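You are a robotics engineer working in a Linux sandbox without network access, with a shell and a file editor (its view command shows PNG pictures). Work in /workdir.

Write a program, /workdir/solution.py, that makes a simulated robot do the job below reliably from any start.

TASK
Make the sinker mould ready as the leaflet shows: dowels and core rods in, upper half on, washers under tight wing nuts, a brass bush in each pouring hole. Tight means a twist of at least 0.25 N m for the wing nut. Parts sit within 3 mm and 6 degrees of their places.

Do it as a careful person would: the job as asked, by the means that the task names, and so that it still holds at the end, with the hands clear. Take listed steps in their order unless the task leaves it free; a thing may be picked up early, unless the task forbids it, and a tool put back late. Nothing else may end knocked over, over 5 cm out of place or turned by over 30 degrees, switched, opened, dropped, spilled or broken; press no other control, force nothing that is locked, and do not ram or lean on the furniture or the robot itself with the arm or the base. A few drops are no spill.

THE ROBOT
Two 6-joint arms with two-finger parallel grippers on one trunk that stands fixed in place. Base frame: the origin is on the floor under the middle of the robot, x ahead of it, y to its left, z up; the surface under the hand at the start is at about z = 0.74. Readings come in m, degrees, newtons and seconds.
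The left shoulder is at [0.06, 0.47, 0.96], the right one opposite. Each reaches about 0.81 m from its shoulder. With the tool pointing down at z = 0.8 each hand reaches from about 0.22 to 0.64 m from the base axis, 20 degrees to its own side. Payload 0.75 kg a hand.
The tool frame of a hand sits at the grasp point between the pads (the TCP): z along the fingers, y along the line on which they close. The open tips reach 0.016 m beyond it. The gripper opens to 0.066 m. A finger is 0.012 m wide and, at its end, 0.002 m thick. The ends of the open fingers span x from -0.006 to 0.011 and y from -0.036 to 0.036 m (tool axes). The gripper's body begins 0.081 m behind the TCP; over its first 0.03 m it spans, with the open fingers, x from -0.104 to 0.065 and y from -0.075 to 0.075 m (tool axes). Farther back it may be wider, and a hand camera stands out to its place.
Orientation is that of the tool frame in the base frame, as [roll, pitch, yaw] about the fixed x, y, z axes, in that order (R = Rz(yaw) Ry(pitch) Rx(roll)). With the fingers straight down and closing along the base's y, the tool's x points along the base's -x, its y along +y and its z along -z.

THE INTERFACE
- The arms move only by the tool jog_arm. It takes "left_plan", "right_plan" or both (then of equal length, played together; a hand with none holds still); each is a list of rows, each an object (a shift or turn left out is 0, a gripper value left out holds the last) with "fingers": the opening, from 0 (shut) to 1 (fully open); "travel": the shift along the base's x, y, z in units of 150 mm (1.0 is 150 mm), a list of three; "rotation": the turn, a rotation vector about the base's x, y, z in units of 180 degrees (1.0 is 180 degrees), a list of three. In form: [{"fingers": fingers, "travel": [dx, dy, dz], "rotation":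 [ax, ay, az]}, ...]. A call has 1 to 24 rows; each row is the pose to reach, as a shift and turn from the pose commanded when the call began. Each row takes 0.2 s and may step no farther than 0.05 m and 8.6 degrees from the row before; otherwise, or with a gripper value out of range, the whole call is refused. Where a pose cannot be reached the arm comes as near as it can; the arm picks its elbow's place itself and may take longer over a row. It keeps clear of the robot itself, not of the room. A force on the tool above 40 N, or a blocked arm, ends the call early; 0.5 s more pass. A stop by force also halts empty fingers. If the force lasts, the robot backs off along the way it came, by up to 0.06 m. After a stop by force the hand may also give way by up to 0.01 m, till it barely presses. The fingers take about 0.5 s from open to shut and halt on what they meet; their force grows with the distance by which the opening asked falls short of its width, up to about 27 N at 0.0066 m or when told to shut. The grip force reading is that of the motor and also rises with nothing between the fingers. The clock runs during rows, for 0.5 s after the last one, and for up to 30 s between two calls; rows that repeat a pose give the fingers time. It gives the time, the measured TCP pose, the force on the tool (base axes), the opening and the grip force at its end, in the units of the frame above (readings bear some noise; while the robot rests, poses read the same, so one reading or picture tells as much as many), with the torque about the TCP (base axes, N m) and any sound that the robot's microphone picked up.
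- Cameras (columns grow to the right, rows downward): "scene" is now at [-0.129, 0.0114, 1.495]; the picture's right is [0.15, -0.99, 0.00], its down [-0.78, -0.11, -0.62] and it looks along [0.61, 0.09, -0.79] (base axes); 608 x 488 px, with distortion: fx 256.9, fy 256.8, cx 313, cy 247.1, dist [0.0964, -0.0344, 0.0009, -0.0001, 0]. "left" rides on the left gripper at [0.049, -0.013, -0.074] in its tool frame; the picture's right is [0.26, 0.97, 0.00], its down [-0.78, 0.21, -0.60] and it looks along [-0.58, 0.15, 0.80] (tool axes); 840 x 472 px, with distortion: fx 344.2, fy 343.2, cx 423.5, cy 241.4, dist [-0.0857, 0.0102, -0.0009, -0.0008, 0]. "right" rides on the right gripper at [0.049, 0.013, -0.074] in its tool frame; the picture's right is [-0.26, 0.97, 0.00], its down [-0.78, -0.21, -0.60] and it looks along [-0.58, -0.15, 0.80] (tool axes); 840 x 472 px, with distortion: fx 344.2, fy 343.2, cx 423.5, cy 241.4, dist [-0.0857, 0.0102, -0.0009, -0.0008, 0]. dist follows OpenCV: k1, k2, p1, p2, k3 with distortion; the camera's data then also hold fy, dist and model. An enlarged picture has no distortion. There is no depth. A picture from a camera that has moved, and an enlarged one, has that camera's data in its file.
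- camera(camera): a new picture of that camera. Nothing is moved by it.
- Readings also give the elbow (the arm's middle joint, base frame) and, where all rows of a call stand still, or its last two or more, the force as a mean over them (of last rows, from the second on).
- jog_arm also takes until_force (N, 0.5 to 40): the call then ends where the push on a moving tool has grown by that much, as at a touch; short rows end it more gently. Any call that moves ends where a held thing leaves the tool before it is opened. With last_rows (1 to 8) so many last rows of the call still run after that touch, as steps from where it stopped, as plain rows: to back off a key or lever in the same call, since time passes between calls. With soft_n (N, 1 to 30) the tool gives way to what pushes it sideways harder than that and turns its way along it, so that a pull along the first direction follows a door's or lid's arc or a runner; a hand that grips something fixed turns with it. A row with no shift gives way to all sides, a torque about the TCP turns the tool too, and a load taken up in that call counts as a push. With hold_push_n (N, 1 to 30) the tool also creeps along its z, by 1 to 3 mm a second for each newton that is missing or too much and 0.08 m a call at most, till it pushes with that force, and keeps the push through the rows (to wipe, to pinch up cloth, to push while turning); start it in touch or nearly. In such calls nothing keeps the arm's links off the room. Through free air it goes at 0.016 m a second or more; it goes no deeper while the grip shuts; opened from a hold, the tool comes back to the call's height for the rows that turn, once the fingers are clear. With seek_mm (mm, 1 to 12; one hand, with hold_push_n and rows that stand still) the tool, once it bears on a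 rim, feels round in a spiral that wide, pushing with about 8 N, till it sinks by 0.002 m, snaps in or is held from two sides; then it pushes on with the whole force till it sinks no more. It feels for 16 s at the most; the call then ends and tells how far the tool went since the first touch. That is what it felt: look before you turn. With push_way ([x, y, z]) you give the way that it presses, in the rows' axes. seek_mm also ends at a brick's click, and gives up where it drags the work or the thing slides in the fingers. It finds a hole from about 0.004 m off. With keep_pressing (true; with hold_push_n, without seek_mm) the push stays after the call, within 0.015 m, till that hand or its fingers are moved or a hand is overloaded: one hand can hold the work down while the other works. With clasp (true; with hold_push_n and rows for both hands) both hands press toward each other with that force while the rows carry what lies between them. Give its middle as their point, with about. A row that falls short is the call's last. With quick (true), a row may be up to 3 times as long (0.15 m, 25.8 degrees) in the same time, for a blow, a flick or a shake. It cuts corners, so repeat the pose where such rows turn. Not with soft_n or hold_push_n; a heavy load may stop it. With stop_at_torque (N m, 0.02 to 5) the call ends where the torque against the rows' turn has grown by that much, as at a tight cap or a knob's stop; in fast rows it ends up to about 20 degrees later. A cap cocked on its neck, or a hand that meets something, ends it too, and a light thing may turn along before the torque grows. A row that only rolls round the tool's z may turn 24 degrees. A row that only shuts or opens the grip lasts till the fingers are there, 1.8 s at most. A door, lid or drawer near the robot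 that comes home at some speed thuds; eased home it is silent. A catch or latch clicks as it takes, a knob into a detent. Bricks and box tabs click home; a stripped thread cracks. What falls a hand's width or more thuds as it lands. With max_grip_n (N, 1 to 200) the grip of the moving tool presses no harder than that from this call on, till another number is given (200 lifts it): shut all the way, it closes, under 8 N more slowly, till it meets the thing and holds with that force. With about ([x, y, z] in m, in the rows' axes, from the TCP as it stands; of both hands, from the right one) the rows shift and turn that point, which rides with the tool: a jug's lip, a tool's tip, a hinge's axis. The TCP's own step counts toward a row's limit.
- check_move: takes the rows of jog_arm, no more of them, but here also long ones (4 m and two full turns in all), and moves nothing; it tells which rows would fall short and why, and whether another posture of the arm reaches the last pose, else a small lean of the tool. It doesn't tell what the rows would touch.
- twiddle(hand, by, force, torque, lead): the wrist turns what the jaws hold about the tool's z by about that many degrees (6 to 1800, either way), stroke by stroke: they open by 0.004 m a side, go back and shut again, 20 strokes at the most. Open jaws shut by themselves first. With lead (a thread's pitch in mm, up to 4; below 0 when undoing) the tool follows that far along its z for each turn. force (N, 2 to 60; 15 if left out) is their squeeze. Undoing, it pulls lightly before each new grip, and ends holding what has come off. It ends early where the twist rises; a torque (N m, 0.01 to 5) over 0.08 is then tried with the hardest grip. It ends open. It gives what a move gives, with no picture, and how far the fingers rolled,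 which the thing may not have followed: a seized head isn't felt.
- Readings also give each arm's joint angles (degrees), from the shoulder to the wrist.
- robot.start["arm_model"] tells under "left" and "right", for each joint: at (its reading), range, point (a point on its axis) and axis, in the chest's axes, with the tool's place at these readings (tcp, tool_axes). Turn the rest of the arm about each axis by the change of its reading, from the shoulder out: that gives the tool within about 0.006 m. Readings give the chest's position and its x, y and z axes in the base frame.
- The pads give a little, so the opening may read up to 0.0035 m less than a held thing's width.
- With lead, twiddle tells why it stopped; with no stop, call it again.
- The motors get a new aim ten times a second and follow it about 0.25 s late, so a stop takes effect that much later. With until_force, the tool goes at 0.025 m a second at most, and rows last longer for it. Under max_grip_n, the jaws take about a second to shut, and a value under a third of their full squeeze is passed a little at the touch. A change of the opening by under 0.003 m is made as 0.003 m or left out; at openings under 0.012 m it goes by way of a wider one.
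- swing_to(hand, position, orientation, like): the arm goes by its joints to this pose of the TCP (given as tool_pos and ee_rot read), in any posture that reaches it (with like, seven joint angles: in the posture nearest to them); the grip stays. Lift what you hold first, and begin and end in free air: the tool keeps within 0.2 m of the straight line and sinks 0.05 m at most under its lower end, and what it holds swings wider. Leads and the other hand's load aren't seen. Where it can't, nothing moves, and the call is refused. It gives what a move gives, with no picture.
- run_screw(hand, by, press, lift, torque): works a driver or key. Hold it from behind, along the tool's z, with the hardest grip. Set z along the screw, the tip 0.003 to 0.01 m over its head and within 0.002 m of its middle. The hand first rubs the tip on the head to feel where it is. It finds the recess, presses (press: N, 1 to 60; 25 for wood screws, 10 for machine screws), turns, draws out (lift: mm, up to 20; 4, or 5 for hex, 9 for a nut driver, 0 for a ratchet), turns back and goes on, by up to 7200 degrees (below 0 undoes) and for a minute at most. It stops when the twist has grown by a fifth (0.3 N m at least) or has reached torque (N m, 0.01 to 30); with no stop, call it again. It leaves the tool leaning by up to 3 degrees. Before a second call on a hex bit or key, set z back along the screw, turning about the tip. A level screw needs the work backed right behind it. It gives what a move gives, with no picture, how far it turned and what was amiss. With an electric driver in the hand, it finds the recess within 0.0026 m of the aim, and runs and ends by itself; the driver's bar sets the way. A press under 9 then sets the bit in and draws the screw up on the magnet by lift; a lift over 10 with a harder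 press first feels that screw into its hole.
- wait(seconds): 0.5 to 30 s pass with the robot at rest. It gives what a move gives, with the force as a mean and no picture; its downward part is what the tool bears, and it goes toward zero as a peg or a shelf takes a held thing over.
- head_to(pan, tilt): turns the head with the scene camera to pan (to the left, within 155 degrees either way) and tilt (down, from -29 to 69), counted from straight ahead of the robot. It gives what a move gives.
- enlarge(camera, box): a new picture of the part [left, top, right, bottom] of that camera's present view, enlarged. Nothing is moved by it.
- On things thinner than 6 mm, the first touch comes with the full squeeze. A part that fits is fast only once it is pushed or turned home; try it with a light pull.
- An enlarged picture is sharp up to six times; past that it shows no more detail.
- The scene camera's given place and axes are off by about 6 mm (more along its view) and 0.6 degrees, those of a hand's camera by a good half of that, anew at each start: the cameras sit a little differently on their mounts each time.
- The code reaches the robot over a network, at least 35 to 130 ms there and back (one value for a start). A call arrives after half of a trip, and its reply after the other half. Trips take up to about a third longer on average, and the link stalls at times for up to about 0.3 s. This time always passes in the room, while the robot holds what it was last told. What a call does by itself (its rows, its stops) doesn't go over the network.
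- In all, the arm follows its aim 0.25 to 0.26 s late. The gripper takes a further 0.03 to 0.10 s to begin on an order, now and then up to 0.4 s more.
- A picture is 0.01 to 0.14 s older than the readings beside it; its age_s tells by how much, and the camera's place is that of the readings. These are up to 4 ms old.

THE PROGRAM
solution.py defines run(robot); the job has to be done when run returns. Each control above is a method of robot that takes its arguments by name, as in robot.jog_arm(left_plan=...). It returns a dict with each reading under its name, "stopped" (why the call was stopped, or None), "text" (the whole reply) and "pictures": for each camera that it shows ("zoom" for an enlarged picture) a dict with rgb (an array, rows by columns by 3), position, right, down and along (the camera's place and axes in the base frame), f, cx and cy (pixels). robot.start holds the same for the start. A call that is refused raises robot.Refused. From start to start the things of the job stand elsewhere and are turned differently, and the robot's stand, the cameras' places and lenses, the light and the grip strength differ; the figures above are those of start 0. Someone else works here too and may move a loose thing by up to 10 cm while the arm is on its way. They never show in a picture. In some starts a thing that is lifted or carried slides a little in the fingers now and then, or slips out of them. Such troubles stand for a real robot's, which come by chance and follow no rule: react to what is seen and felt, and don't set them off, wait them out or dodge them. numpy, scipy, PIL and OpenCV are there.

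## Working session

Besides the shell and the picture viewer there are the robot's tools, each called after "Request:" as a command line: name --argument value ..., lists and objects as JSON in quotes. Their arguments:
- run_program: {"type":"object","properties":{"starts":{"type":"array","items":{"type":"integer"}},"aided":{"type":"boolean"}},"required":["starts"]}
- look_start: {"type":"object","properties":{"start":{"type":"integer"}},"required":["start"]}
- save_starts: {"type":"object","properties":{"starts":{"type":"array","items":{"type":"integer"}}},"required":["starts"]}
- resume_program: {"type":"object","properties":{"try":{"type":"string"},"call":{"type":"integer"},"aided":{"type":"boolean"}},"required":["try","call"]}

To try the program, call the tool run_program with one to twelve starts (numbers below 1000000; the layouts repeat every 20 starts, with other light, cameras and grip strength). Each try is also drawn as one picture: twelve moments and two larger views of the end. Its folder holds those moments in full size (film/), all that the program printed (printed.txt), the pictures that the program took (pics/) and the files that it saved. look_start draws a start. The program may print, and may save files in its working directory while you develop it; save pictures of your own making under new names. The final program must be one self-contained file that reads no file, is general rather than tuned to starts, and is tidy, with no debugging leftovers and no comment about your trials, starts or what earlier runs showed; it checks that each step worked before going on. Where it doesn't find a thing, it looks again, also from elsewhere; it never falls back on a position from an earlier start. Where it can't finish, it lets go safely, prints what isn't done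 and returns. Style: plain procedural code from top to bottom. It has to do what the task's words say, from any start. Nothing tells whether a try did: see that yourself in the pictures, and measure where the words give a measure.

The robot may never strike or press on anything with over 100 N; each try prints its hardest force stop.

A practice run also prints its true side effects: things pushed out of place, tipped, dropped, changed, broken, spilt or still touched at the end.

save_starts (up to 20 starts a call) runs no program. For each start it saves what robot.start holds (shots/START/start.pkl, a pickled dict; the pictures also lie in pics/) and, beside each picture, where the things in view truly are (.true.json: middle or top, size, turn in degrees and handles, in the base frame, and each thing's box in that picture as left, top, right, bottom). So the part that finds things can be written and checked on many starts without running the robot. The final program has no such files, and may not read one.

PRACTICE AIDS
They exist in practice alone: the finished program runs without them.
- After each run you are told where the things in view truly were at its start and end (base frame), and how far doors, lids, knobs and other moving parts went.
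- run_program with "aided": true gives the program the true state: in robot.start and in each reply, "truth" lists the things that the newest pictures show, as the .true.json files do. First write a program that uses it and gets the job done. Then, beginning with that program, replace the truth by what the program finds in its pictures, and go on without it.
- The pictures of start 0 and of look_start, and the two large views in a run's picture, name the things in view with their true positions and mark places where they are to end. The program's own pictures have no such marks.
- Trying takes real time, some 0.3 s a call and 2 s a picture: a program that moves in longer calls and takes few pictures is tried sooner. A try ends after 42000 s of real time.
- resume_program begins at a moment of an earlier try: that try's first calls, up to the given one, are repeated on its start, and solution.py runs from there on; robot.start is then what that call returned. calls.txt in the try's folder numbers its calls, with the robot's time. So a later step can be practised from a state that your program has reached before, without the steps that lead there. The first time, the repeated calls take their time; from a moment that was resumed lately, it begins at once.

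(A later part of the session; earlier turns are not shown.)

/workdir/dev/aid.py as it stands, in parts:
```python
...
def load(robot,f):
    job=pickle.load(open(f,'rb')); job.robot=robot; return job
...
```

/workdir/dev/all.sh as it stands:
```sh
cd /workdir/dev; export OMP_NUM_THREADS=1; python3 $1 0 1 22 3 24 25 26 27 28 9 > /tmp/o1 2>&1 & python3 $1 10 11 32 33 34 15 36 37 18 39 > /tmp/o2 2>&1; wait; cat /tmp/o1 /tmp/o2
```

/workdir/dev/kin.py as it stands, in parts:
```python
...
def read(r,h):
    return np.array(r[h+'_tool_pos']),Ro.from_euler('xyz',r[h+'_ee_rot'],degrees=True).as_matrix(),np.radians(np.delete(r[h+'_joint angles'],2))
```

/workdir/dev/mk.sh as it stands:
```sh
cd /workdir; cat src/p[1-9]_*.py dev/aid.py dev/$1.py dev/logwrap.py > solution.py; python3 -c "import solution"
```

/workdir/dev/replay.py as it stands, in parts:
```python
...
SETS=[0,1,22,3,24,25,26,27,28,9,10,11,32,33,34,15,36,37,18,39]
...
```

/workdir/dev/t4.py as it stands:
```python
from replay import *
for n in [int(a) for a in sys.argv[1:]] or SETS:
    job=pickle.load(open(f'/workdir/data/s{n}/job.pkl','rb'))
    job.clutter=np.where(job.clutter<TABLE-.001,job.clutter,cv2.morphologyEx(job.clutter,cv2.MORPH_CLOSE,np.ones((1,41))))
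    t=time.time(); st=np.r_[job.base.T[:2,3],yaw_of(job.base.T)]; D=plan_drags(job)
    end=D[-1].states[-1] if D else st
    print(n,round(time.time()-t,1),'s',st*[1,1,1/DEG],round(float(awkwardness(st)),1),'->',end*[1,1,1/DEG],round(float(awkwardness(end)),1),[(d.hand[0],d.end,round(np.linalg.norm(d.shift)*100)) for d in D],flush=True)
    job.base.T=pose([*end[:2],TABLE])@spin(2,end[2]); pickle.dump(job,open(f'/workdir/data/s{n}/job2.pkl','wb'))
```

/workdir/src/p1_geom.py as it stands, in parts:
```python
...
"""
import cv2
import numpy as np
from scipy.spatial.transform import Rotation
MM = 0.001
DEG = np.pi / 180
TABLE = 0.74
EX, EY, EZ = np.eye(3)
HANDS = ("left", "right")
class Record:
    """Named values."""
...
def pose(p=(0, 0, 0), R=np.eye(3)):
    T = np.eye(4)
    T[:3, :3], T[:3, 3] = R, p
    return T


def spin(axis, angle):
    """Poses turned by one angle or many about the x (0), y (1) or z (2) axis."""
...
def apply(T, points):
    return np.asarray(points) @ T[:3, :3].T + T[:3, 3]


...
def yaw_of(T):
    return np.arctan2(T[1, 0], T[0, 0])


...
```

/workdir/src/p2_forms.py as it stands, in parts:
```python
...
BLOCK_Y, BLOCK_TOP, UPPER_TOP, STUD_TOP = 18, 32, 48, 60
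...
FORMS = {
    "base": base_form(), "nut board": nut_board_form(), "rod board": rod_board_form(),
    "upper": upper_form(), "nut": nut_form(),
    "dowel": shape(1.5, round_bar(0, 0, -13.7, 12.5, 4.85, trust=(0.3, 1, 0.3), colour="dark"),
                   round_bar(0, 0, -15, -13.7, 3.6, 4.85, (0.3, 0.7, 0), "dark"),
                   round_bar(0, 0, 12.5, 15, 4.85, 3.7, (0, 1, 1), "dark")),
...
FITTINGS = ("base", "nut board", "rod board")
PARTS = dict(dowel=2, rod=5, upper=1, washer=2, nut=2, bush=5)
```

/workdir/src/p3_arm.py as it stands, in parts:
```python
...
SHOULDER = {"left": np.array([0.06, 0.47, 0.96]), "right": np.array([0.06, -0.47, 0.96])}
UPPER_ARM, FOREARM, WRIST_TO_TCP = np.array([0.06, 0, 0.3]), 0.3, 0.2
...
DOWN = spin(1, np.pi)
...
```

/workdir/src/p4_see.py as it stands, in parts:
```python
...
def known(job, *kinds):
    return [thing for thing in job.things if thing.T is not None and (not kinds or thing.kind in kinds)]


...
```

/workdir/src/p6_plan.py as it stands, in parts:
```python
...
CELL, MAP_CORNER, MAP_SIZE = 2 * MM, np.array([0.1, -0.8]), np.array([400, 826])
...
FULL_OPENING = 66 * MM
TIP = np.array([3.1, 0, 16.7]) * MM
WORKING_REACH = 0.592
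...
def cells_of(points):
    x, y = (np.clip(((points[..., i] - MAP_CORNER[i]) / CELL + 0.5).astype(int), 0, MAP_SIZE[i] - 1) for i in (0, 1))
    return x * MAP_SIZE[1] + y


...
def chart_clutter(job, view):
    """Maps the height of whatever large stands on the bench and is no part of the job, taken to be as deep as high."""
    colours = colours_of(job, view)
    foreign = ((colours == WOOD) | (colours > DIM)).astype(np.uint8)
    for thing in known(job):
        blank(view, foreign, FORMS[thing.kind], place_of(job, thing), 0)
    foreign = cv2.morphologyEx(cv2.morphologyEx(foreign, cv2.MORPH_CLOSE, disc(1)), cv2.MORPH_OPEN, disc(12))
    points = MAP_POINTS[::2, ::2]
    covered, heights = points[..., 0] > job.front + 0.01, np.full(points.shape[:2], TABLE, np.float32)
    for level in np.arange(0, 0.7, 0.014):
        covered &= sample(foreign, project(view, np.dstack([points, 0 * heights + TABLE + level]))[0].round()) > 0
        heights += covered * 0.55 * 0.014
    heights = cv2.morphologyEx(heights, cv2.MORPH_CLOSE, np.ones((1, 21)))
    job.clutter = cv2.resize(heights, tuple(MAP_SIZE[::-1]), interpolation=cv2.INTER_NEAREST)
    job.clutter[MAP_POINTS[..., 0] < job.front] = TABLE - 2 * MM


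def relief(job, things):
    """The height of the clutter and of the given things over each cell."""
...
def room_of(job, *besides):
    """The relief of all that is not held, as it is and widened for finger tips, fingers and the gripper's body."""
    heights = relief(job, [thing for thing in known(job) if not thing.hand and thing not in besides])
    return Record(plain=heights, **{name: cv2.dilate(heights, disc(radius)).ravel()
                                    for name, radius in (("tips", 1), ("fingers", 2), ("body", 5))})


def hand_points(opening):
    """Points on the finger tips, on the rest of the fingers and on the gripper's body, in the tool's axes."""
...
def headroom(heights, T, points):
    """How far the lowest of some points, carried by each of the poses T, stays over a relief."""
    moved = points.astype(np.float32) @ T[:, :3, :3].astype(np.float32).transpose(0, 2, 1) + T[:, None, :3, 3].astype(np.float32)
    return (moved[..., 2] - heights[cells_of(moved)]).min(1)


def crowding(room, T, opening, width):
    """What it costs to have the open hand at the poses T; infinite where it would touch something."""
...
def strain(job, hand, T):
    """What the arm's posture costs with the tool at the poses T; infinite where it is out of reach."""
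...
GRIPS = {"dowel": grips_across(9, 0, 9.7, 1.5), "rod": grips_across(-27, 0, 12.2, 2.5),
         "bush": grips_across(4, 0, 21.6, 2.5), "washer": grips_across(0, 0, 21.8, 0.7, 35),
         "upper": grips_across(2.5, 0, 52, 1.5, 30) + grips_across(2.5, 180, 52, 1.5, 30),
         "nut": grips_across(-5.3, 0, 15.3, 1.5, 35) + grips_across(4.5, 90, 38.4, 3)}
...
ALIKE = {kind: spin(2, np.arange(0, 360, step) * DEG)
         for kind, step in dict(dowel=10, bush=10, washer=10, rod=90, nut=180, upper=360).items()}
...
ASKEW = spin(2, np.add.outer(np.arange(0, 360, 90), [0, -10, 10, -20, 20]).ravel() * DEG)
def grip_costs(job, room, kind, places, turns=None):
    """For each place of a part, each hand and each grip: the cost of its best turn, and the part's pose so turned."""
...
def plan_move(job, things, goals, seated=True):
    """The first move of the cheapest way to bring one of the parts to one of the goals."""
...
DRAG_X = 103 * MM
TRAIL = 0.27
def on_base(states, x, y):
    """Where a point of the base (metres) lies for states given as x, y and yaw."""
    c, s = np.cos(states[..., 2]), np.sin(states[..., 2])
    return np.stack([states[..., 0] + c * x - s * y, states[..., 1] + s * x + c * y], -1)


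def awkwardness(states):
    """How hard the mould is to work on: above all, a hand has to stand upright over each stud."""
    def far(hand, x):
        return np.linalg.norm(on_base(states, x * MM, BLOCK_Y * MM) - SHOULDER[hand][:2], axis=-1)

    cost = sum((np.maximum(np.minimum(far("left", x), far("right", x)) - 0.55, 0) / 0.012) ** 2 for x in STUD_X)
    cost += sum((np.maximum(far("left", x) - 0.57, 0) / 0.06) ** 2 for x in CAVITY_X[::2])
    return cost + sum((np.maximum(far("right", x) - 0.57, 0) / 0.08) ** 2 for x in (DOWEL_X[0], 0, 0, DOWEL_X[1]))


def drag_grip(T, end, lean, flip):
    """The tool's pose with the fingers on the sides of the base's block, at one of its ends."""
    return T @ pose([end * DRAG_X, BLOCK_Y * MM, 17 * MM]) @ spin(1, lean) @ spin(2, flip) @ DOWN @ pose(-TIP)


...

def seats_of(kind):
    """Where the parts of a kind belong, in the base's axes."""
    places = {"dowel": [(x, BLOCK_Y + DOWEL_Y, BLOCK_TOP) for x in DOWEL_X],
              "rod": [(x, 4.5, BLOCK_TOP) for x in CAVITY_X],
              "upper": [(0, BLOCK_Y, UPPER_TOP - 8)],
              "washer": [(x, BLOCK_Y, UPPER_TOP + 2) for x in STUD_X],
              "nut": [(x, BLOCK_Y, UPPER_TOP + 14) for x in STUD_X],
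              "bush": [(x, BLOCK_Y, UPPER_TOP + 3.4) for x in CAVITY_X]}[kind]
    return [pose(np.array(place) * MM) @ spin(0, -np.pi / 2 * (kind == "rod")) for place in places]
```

```bash
cd /workdir; python3 - <<'E'
s=open('src/p6_plan.py').read()
a=s.index("def drag_grip"); b=s.index("def seats_of")
new='''def drag_grips(end):
    """Tool poses in the base's axes with the fingers on the sides of its block, at one of its ends."""
    return np.array([pose([end * DRAG_X, BLOCK_Y * MM, (17 + abs(roll) / 6) * MM]) @ spin(0, roll * DEG)
                     @ spin(1, lean * DEG) @ spin(2, flip) @ DOWN @ pose(-TIP)
                     for roll in (0, -11, 11) for lean in range(-40, 41, 10) for flip in (0, np.pi)])


def plate_outline(states):
    x, y = np.linspace(-0.13, 0.13, 14), np.linspace(-0.055, 0.055, 7)
    return on_base(states[..., None, :], np.r_[x, x, 0 * y - 0.13, 0 * y + 0.13], np.r_[0 * x - 0.055, 0 * x + 0.055, y, y])


def free_distance(heights):
    return cv2.distanceTransform((heights < TABLE + MM).astype(np.uint8), cv2.DIST_L2, 3).ravel() * CELL


def pulled(state, end, shifts):
    """The states that the base passes through when one end is led along each of some shifts, in centimetre steps."""
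    held, yaw, trace = on_base(state, end * DRAG_X, BLOCK_Y * MM), np.full(len(shifts), state[2]), []
    for step in range(1, 17):
        yaw = yaw + end * (np.cos(yaw) * shifts[:, 1] - np.sin(yaw) * shifts[:, 0]) / TRAIL
        trace.append(np.c_[on_base(np.c_[held + step * shifts, yaw], -end * DRAG_X, -BLOCK_Y * MM), yaw])
    return np.array(trace)


def plan_drags(job):
    """The strokes that bring the base, drawn like a trailer by one end or the other, to a better place."""
    others = [thing for thing in known(job) if thing is not job.base]
    fixed = free_distance(relief(job, [thing for thing in others if thing.kind in FITTINGS]))
    loose, room = free_distance(relief(job, others)), room_of(job)
    start = np.r_[job.base.T[:2, 3], yaw_of(job.base.T)]
    least = min(7 * MM, fixed[cells_of(plate_outline(start))].min())
    shifts = 0.01 * np.c_[np.cos(np.arange(24) * np.pi / 12), np.sin(np.arange(24) * np.pi / 12)]
    grips = {end: drag_grips(end) for end in (-1, 1)}
    beam, best = [(0, start, [])], (awkwardness(job, start), [])
    for depth in range(6):
        ahead = []
        for (spent, state, strokes), end, hand in product(beam, grips, HANDS):
            tools = pose([*state[:2], TABLE]) @ spin(2, state[2]) @ grips[end]
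            effort = strain(job, hand, tools) + (0 if depth else crowding(room, tools, FULL_OPENING, FULL_OPENING))
            if effort.min() == np.inf:
                continue
            grip, trace = grips[end][effort.argmin()], pulled(state, end, shifts)
            rim, wrist = plate_outline(trace), on_base(trace, *apply(grip, -WRIST_TO_TCP * EZ)[:2])
            barred = (fixed[cells_of(rim)].min(-1) < least) | (rim[..., 0].min(-1) < job.front - 0.045)
            barred |= np.linalg.norm(wrist - SHOULDER[hand][:2], axis=-1) > WORKING_REACH
            cost = np.cumsum(np.where(barred, np.inf, 0.02) + 0.4 * (loose[cells_of(rim)].min(-1) < least), 0)
            cost += spent + 0.8 + 0.15 * effort.min()
            ahead += [(cost[step, i], trace[step, i], strokes, hand, end, grip, trace[:step + 1, i])
                      for step, i in np.argwhere(cost < np.inf) if step]
        if not ahead:
            break
        states = np.array([way[1] for way in ahead])
        worth = np.array([way[0] for way in ahead]) + awkwardness(job, states)
        order = np.argsort(worth)
        order = order[np.sort(np.unique(np.round(states[order] / [0.02, 0.02, 0.12]), axis=0, return_index=True)[1])]
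        beam = [(spent, state, strokes + [Record(hand=hand, end=end, grip=grip, states=trace)])
                for spent, state, strokes, hand, end, grip, trace in (ahead[i] for i in order[:60])]
        best = min(best, (worth[order[0]], beam[0][2]), key=lambda way: way[0])
    return best[1]


'''
s=s[:a]+new+s[b:]
s=s.replace("def awkwardness(states):","def awkwardness(job, states):")
s=s.replace("    cost += sum((np.maximum(far(\"left\", x) - 0.57","    cost += (np.maximum(job.front - plate_outline(states)[..., 0].min(-1), 0) / 0.015) ** 2\n    cost += sum((np.maximum(far(\"left\", x) - 0.57")
open('src/p6_plan.py','w').write(s)
s=open('src/p1_geom.py').read()
s=s.replace("import cv2\n","from itertools import product\n\nimport cv2\n",1)
open('src/p1_geom.py','w').write(s)
E
sed -i 's/awkwardness(st)/awkwardness(job,st)/; s/awkwardness(end)/awkwardness(job,end)/; s/round(np.linalg.norm(d.shift)\*100)/len(d.states)/' dev/t4.py; bash dev/mk.sh e0; bash dev/all.sh t4.py
```

```text
0 3.6 s [ 0.45  0.03 42.2 ] 10.0 -> [ 0.34  0.01 67.53] 0.8 [('l', 1, 15)]
1 2.7 s [  0.5    0.02 -11.85] 193.6 -> [ 0.41  0.02 86.09] 2.2 [('l', -1, 11), ('r', 1, 9), ('l', 1, 6), ('r', -1, 7), ('l', 1, 13), ('r', -1, 3)]
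22 2.9 s [ 0.47  0.13 39.34] 19.0 -> [ 0.36  0.09 89.67] 3.7 [('l', 1, 14), ('l', -1, 6), ('l', 1, 8)]
3 2.8 s [  0.53   0.06 -89.95] 88.6 -> [  0.4    0.04 -90.31] 4.0 [('l', -1, 11), ('l', 1, 11)]
24 3.0 s [ 0.52 -0.05 16.1 ] 243.2 -> [ 0.42 -0.05 78.1 ] 3.9 [('r', -1, 7), ('r', 1, 12), ('l', 1, 11), ('r', -1, 4)]
25 2.6 s [ 0.57  0.07 96.96] 112.9 -> [  0.42   0.05 101.52] 3.2 [('l', 1, 14), ('l', -1, 11)]
26 3.1 s [ 0.48  0.08 16.47] 48.3 -> [ 0.42  0.03 45.14] 3.6 [('l', 1, 7), ('l', -1, 10)]
27 3.0 s [ 0.51  0.02 12.9 ] 135.3 -> [ 0.41  0.02 43.6 ] 3.6 [('l', -1, 4), ('l', 1, 11), ('r', -1, 4)]
28 3.4 s [   0.39   -0.03 -130.18] 14.2 -> [   0.35   -0.01 -117.52] 1.2 [('l', -1, 6)]
9 3.5 s [  0.43   0.08 160.41] 58.1 -> [  0.36   0.06 125.68] 0.9 [('l', 1, 8), ('l', -1, 12)]
10 3.4 s [  0.44  -0.05 160.13] 29.2 -> [  0.38  -0.02 101.84] 1.6 [('l', 1, 9), ('r', -1, 15), ('l', 1, 5)]
11 3.2 s [  0.53  -0.04 -87.82] 80.3 -> [  0.35  -0.02 -89.14] 1.9 [('r', 1, 15), ('l', -1, 14)]
32 3.3 s [  0.46  -0.07 -10.07] 75.5 -> [ 0.41 -0.01 62.46] 1.9 [('r', -1, 8), ('r', 1, 16), ('l', 1, 7), ('r', -1, 4)]
33 3.3 s [  0.5   -0.04 -35.63] 99.9 -> [  0.36  -0.01 -88.76] 1.7 [('l', -1, 7), ('l', 1, 13), ('l', -1, 4), ('r', 1, 8)]
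34 3.6 s [ 0.47 -0.03 86.05] 5.9 -> [ 0.4  -0.04 65.51] 2.1 [('r', -1, 10)]
15 3.2 s [ 0.4   0.07 94.5 ] 3.5 -> [  0.37   0.04 108.46] 1.0 [('l', 1, 7)]
36 2.6 s [  0.52  -0.   -68.44] 79.1 -> [  0.38   0.   -87.26] 3.1 [('l', -1, 6), ('r', 1, 16)]
37 3.3 s [  0.45  -0.01 147.26] 29.2 -> [  0.37   0.01 134.12] 0.8 [('r', -1, 10)]
18 3.3 s [   0.44   -0.03 -142.89] 82.5 -> [   0.36   -0.02 -126.07] 1.7 [('r', 1, 7), ('r', -1, 9)]
39 3.0 s [  0.45  -0.01 163.81] 53.5 -> [  0.37   0.   129.87] 1.1 [('r', -1, 12), ('l', 1, 7)]
```

```bash
cd /workdir; cat > dev/t5.py <<'E'
from replay import *
for n in [int(a) for a in sys.argv[1:]] or SETS:
    job=pickle.load(open(f'/workdir/data/s{n}/job2.pkl','rb')); out=[]; t=time.time(); worst=0
    for kind in PARTS:
        things=known(job,kind); goals=[job.base.T@s for s in seats_of(kind)]; s=kind+':'
        for it in range(20):
            if not things: break
            t1=time.time(); m=plan_move(job,things,goals); worst=max(worst,time.time()-t1); job.log.append(0)
            if m.cost==np.inf: s+=f' FAIL{[x.T[:3,3].round(3).tolist() for x in things]}'; break
            s+=f' {m.hand[0]}{m.grip.lean/DEG:.0f}'+('w' if kind=='nut' and m.grip.width>.02 else '')+(f'({m.cost:.0f})' if m.last else '>')
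            m.thing.T=m.goal
            if m.last:
                things.remove(m.thing); goals.pop(int(np.argmin([np.linalg.norm(g[:3,3]-m.goal[:3,3]) for g in goals])))
        out.append(s)
    print(n,round(time.time()-t),round(worst),' | '.join(out),flush=True)
E
bash dev/all.sh t5.py
```

```text
0 5 1 dowel: r0(0) r25(2) | rod: l90(1) l-85(1) l-85(1) l-80(1) l-75(2) | upper: r-5(0) | washer: r0(1) r20(5) | nut: FAIL[[0.373, -0.377, 0.759], [0.287, -0.254, 0.745]] | bush: l-5(0) l5(0) l10(1) l-45(4) l50(6)
1 13 2 dowel: r0(0) r-30(2) | rod: l-90(1) l-85(1) l-85(1) l-140> l-70(2) FAIL[[0.421, 0.215, 0.746]] | upper: r-10(1) | washer: r0(1) FAIL[[0.422, -0.17, 0.755]] | nut: r-50w> r0(2) r35w> l-35w> l0(2) | bush: l0(0) l-10(0) l-45(4) l95> l-45(4) l105> l-40(4)
22 12 2 dowel: r0(0) r-35(4) | rod: l-85(0) l-80(0) l-90(1) l-90(1) FAIL[[0.532, 0.536, 0.757]] | upper: r-5> r20(1) | washer: r0(1) r0> l10(4) | nut: FAIL[[0.376, -0.275, 0.747], [0.345, -0.158, 0.745]] | bush: l0(0) l-5(0) l0(0) l90> l45(4) l135> l50(4)
3 11 2 dowel: r25(4) FAIL[[0.667, -0.293, 0.745]] | rod: l-90(0) l-90(0) l-90(1) l-90(1) FAIL[[0.437, 0.512, 0.752]] | upper: r20(2) | washer: r0(1) r0> l10(6) | nut: r-50w> r0(2) FAIL[[0.414, -0.231, 0.747]] | bush: l0(0) l-10(0) l-10(1) l-45(4) l95> l-45(4)
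24 8 2 dowel: r5(0) FAIL[[0.671, -0.406, 0.745]] | rod: l-75(1) l-70(2) l-65(4) l95> r110(2) FAIL[[0.652, 0.389, 0.746]] | upper: r0(1) | washer: r0(1) r20(5) | nut: FAIL[[0.419, -0.306, 0.746], [0.417, -0.37, 0.748]] | bush: l-10(0) l15(1) l-15(2) l-45(4) l-45(4)
25 9 2 dowel: r0(0) r30(3) | rod: l-90(1) l-90(1) l-80(1) l-75(2) l-110> r75(1) | upper: r20(3) | washer: r0(1) r0> l10(4) | nut: FAIL[[0.521, -0.287, 0.76], [0.411, -0.326, 0.747]] | bush: l-5(0) l-5(0) l-10(0) l-10(0) l-45(10)
26 8 2 dowel: r0(0) r35(5) | rod: l80(1) l80(1) l-80(1) l80(1) l-80(2) | upper: r-15(2) | washer: r0(1) r5> l0(1) | nut: r0(2) FAIL[[0.387, -0.336, 0.758]] | bush: l-5(0) l-5(0) l-5(0) l55(7) l100> l-45(4)
27 8 2 dowel: r0(0) FAIL[[0.368, -0.305, 0.744]] | rod: l80(1) l80(1) l-75(1) l80(1) FAIL[[0.356, 0.395, 0.747]] | upper: r-10(3) | washer: r0(1) r5> l0(1) | nut: FAIL[[0.359, -0.255, 0.745], [0.375, -0.2, 0.75]] | bush: l-5(0) l-5(0) l-5(0) l-5(0) l-5(0)
28 6 1 dowel: r0(0) r25(2) | rod: l-90(0) l-85(0) l-90(1) l-90(1) l100(5) | upper: r-5(0) | washer: r0(1) r20(5) | nut: r-50w> r0(2) FAIL[[0.323, -0.373, 0.748]] | bush: l-5(0) l-5(0) l-10(0) l15(1) l20(2)
9 5 1 dowel: r0(0) r20(1) | rod: l-85(1) l95(1) l90(1) l90(1) l-90(2) | upper: r15(1) | washer: r0(1) r20(5) | nut: FAIL[[0.57, -0.259, 0.747], [0.317, -0.23, 0.749]] | bush: l-5(0) l0(0) l0(0) l0(0) l-10(0)
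10 6 1 dowel: r0(0) r-15(1) | rod: l-90(1) l-85(1) l-75(2) l-105> r90(0) l105> r85(1) | upper: r0(0) | washer: r0(1) r15(3) | nut: FAIL[[0.425, -0.346, 0.759], [0.355, -0.328, 0.746]] | bush: l-5(0) l-5(0) l-10(1) l-45(4) l-45(5)
11 10 2 dowel: r0(0) r20(2) | rod: l-90(0) l-90(0) l-90(2) FAIL[[0.365, 0.126, 0.743], [0.422, 0.401, 0.748]] | upper: r0(0) | washer: r0(1) r15(4) | nut: FAIL[[0.376, -0.375, 0.748], [0.467, -0.4, 0.759]] | bush: l0(0) l-5(0) l-45(5) l135> l-45(4) l105> l-40(5)
32 10 2 dowel: r0(0) r30(2) | rod: l-80(1) l-75(1) l-70(1) l-70(3) l100> r-95(1) | upper: r-10(0) | washer: r0(1) r0> l0(1) | nut: r-50w> r0(2) FAIL[[0.352, -0.301, 0.744]] | bush: l-5(0) l-10(0) l-5(0) l-20(1) l-50(9)
33 8 2 dowel: r0(0) r25(2) | rod: l-90(0) l-90(0) l-95(1) l105(1) l105(5) | upper: r-5(0) | washer: r0(1) r20(5) | nut: r-55w> r0(2) FAIL[[0.393, -0.303, 0.757]] | bush: l-10(0) l-10(0) l-10(1) l55(7) l135> l-45(4)
34 6 1 dowel: r0(0) r20(1) | rod: l-70(1) l-70(1) l-65(2) l-65(3) l-60(5) | upper: r0(0) | washer: r0(1) r20(5) | nut: r55w> r0(0) FAIL[[0.349, -0.326, 0.746]] | bush: l-5(0) l-10(1) l15(1) l20(1) l-45(4)
15 9 2 dowel: r5(0) r20(1) | rod: l-85(1) l-85(1) l-85(1) l-95(2) l-80(5) | upper: r10(1) | washer: r0(1) r20(5) | nut: r-50w> l0(2) FAIL[[0.449, -0.3, 0.758]] | bush: l0(0) l0(0) l0(0) l-5(0) l-90> r45(4)
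36 9 1 dowel: r0(0) FAIL[[0.408, -0.311, 0.745]] | rod: l-90(0) l-90(0) l-95(1) l90(2) l110(7) | upper: r-15(1) | washer: r0(1) FAIL[[0.475, -0.213, 0.755]] | nut: r-50w> r0(2) r-50w> r15> l40w> l0(2) | bush: l0(0) l-5(1) l-10(1) l-20(2) l15(4)
37 8 2 dowel: r0(0) r5(0) | rod: l-85(1) l-90(1) l-85(1) l-85(3) FAIL[[0.552, 0.465, 0.745]] | upper: r5(0) | washer: r0(1) r5(2) | nut: r-55w> l0(2) FAIL[[0.321, -0.286, 0.746]] | bush: l0(0) l0(0) l-5(0) l10(1) l100> r-45(4)
18 9 2 dowel: FAIL[[0.502, -0.363, 0.757], [0.472, -0.363, 0.757]] | rod: l-90(0) l-90(0) FAIL[[0.32, 0.204, 0.742], [0.483, 0.107, 0.748], [0.479, 0.417, 0.747]] | upper: r25> r-10(1) | washer: r0(1) r20(5) | nut: r50w> r0(2) FAIL[[0.477, -0.401, 0.759]] | bush: l-5(0) l-10(0) l10(1) l20(1) l-20(1)
39 10 2 dowel: r5(0) r10(0) | rod: l-90(1) l-85(1) l-90(1) l-95(3) l-85> r80(1) | upper: r0(0) | washer: r0(1) r10(2) | nut: r-50w> l0(2) r-55w> r0(2) | bush: l0(0) l0(0) l10(1) l45(6) l-100> r45(4)
```

```bash
cd /workdir; cat > dev/t6.py <<'E'
from replay import *
def why(job,th):
    room=room_of(job,th); best=[]
    for g in GRIPS[th.kind]:
        T=th.T@(ASKEW if th.kind=='rod' else ALIKE[th.kind])@g.T
        ok=(T[:,2,2]<-np.cos(58*DEG))&(np.abs(T[:,2,1])<np.sin(24*DEG))
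        for t in T[ok]:
            s=min(strain(job,h,t[None])[0] for h in HANDS)
            tips,f,b=hand_points(g.opening); tips=np.vstack([tips,hand_points(g.width)[0][:24]])
            c=[headroom(hh,t[None],p)[0]/MM for hh,p in((room.body,b),(room.tips,tips),(room.fingers,f))]
            best.append((s==np.inf,-min(c[0]-3,c[1]+.5,c[2]),round(g.lean/DEG),round(s,1),np.round(c,1)))
    best.sort(key=lambda x:x[:2]); return best[:1]
for n in [int(a) for a in sys.argv[1:]] or SETS:
    job=pickle.load(open(f'/workdir/data/s{n}/job2.pkl','rb'))
    for th in known(job,*PARTS):
        c,_=grip_costs(job,room_of(job,th),th.kind,[th.T],ASKEW if th.kind=='rod' else None)
        if c.min()==np.inf: print(n,th.kind,(th.T[:3,3]*1e3).round(),'up',th.T[2,:3].round(2),'low',round(apply(th.T,FORMS[th.kind].corners)[:,2].min()*1e3,1),[(round(-b[1],1),)+b[2:] for b in why(job,th)])
E
bash dev/all.sh t6.py | sed 's/np.float64//g; s/np.float32//g; s/array//g; s/, dtype=float32//g'
```

```text
1 rod [421. 215. 746.] up [-0.05  1.    0.04] low 737.5 [((-6.0), -115, (5.2), ([ 8.8, -6.5,  7.3]))]
22 rod [532. 536. 757.] up [-0.08  1.   -0.01] low 751.1 [((-4.0), -80, (2.4), ([74.8, -4.5, 19. ]))]
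22 nut [ 376. -275.  747.] up [ 0.01  1.   -0.06] low 739.5 [((-2.9), 40, (3.1), ([14.7, -3.4,  9.3]))]
3 dowel [ 667. -293.  745.] up [ 0.04  1.   -0.02] low 739.6 [((-9.8), -80, (2.0), ([ 55.1, -10.3,   1.9]))]
3 rod [437. 512. 752.] up [-0.08  0.99  0.06] low 742.5 [((-2.5), 90, (2.1), ([50.9, -3. , 13.2]))]
3 nut [ 414. -231.  747.] up [-0.03  1.    0.05] low 738.3 [((-2.8), -145, (3.6), ([ 5.8, -3.3,  7.1]))]
24 rod [652. 389. 746.] up [0.05 1.   0.03] low 738.5 [((-7.2), 95, (4.3), ([61.4, -7.7, 15.9]))]
24 nut [ 419. -306.  746.] up [-0.04  1.    0.08] low 737.6 [((-7.0), 100, (2.3), ([70.9, -7.5, 13.8]))]
24 nut [ 417. -370.  748.] up [-0.03  0.89 -0.46] low 741.6 [((-7.4), -90, (1.4), ([54.9, -7.9, 10.1]))]
25 nut [ 411. -326.  747.] up [0.03 1.   0.04] low 739.0 [((-6.6), 90, (0.3), ([78.2, -7.1, 15.4]))]
27 dowel [ 368. -305.  744.] up [ 0.    0.99 -0.14] low 737.1 [((-8.6), 125, (5.3), ([42.5, -9.1,  7.4]))]
27 rod [356. 395. 747.] up [-0.07  1.    0.07] low 737.4 [((-5.6), -85, (6.7), ([54.3, -6.1, 14.4]))]
27 nut [ 359. -255.  745.] up [0.04 1.   0.05] low 736.7 [((-2.3), 75, (2.1), ([75.3, -2.8, 14.7]))]
27 nut [ 375. -200.  750.] up [-0.33  0.92  0.21] low 740.1 [((-0.4), 80, (3.3), ([56.9, -0.9,  9.1]))]
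28 nut [ 323. -373.  748.] up [ 0.35  0.94 -0.04] low 740.0 [((-3.5), 95, (5.2), ([62.4, -4. , 13.7]))]
9 nut [ 570. -259.  747.] up [0.   1.   0.06] low 738.2 [((-3.5), 90, (0.2), ([62.8, -4. ,  6.4]))]
9 nut [ 317. -230.  749.] up [-0.06  0.95 -0.32] low 741.9 [((-4.4), 55, (3.2), ([14.7, -4.9,  8.4]))]
10 nut [ 425. -346.  759.] up [0.28 0.96 0.05] low 750.6 [((-3.9), -70, (2.6), ([57.8, -4.4, -3.5]))]
11 rod [365. 126. 743.] up [ 0.14  0.96 -0.25] low 730.6 [((-4.6), 105, (0.2), ([35.5, -5.1, 17.3]))]
11 rod [422. 401. 748.] up [-0.01  1.    0.01] low 741.6 [((-6.2), 90, (0.5), ([71.8, -6.7, 15.9]))]
11 nut [ 376. -375.  748.] up [0.12 0.99 0.04] low 739.6 [((-2.0), 110, (0.9), ([42.3, -2.5,  5.6]))]
15 nut [ 449. -300.  758.] up [-0.02  1.    0.04] low 750.3 [((-5.7), -50, (2.3), ([38.8, -6.2, -2.3]))]
37 rod [552. 465. 745.] up [ 0.05  1.   -0.  ] low 738.5 [((-5.7), -90, (2.5), ([64. , -6.2, 16.1]))]
37 nut [ 321. -286.  746.] up [0.35 0.91 0.21] low 736.3 [((-13.6), -130, (6.3), ([  9.2, -14.1,  -2.3]))]
18 dowel [ 472. -363.  757.] up [-0.    1.   -0.03] low 752.1 [((-2.7), -140, (3.5), ([17.3, -3.2,  0.9]))]
18 rod [320. 204. 742.] up [ 0.03  1.   -0.08] low 736.8 [((-6.5), -85, (4.3), ([53.7, -7. , 12.7]))]
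18 rod [479. 417. 747.] up [-0.01  1.    0.02] low 740.0 [((-7.7), 90, (0.2), ([70.6, -8.2, 14.3]))]
18 nut [ 477. -401.  759.] up [-0.01  1.   -0.06] low 751.9 [((-2.5), -80, (1.2), ([76.2, -3. , 13. ]))]
```

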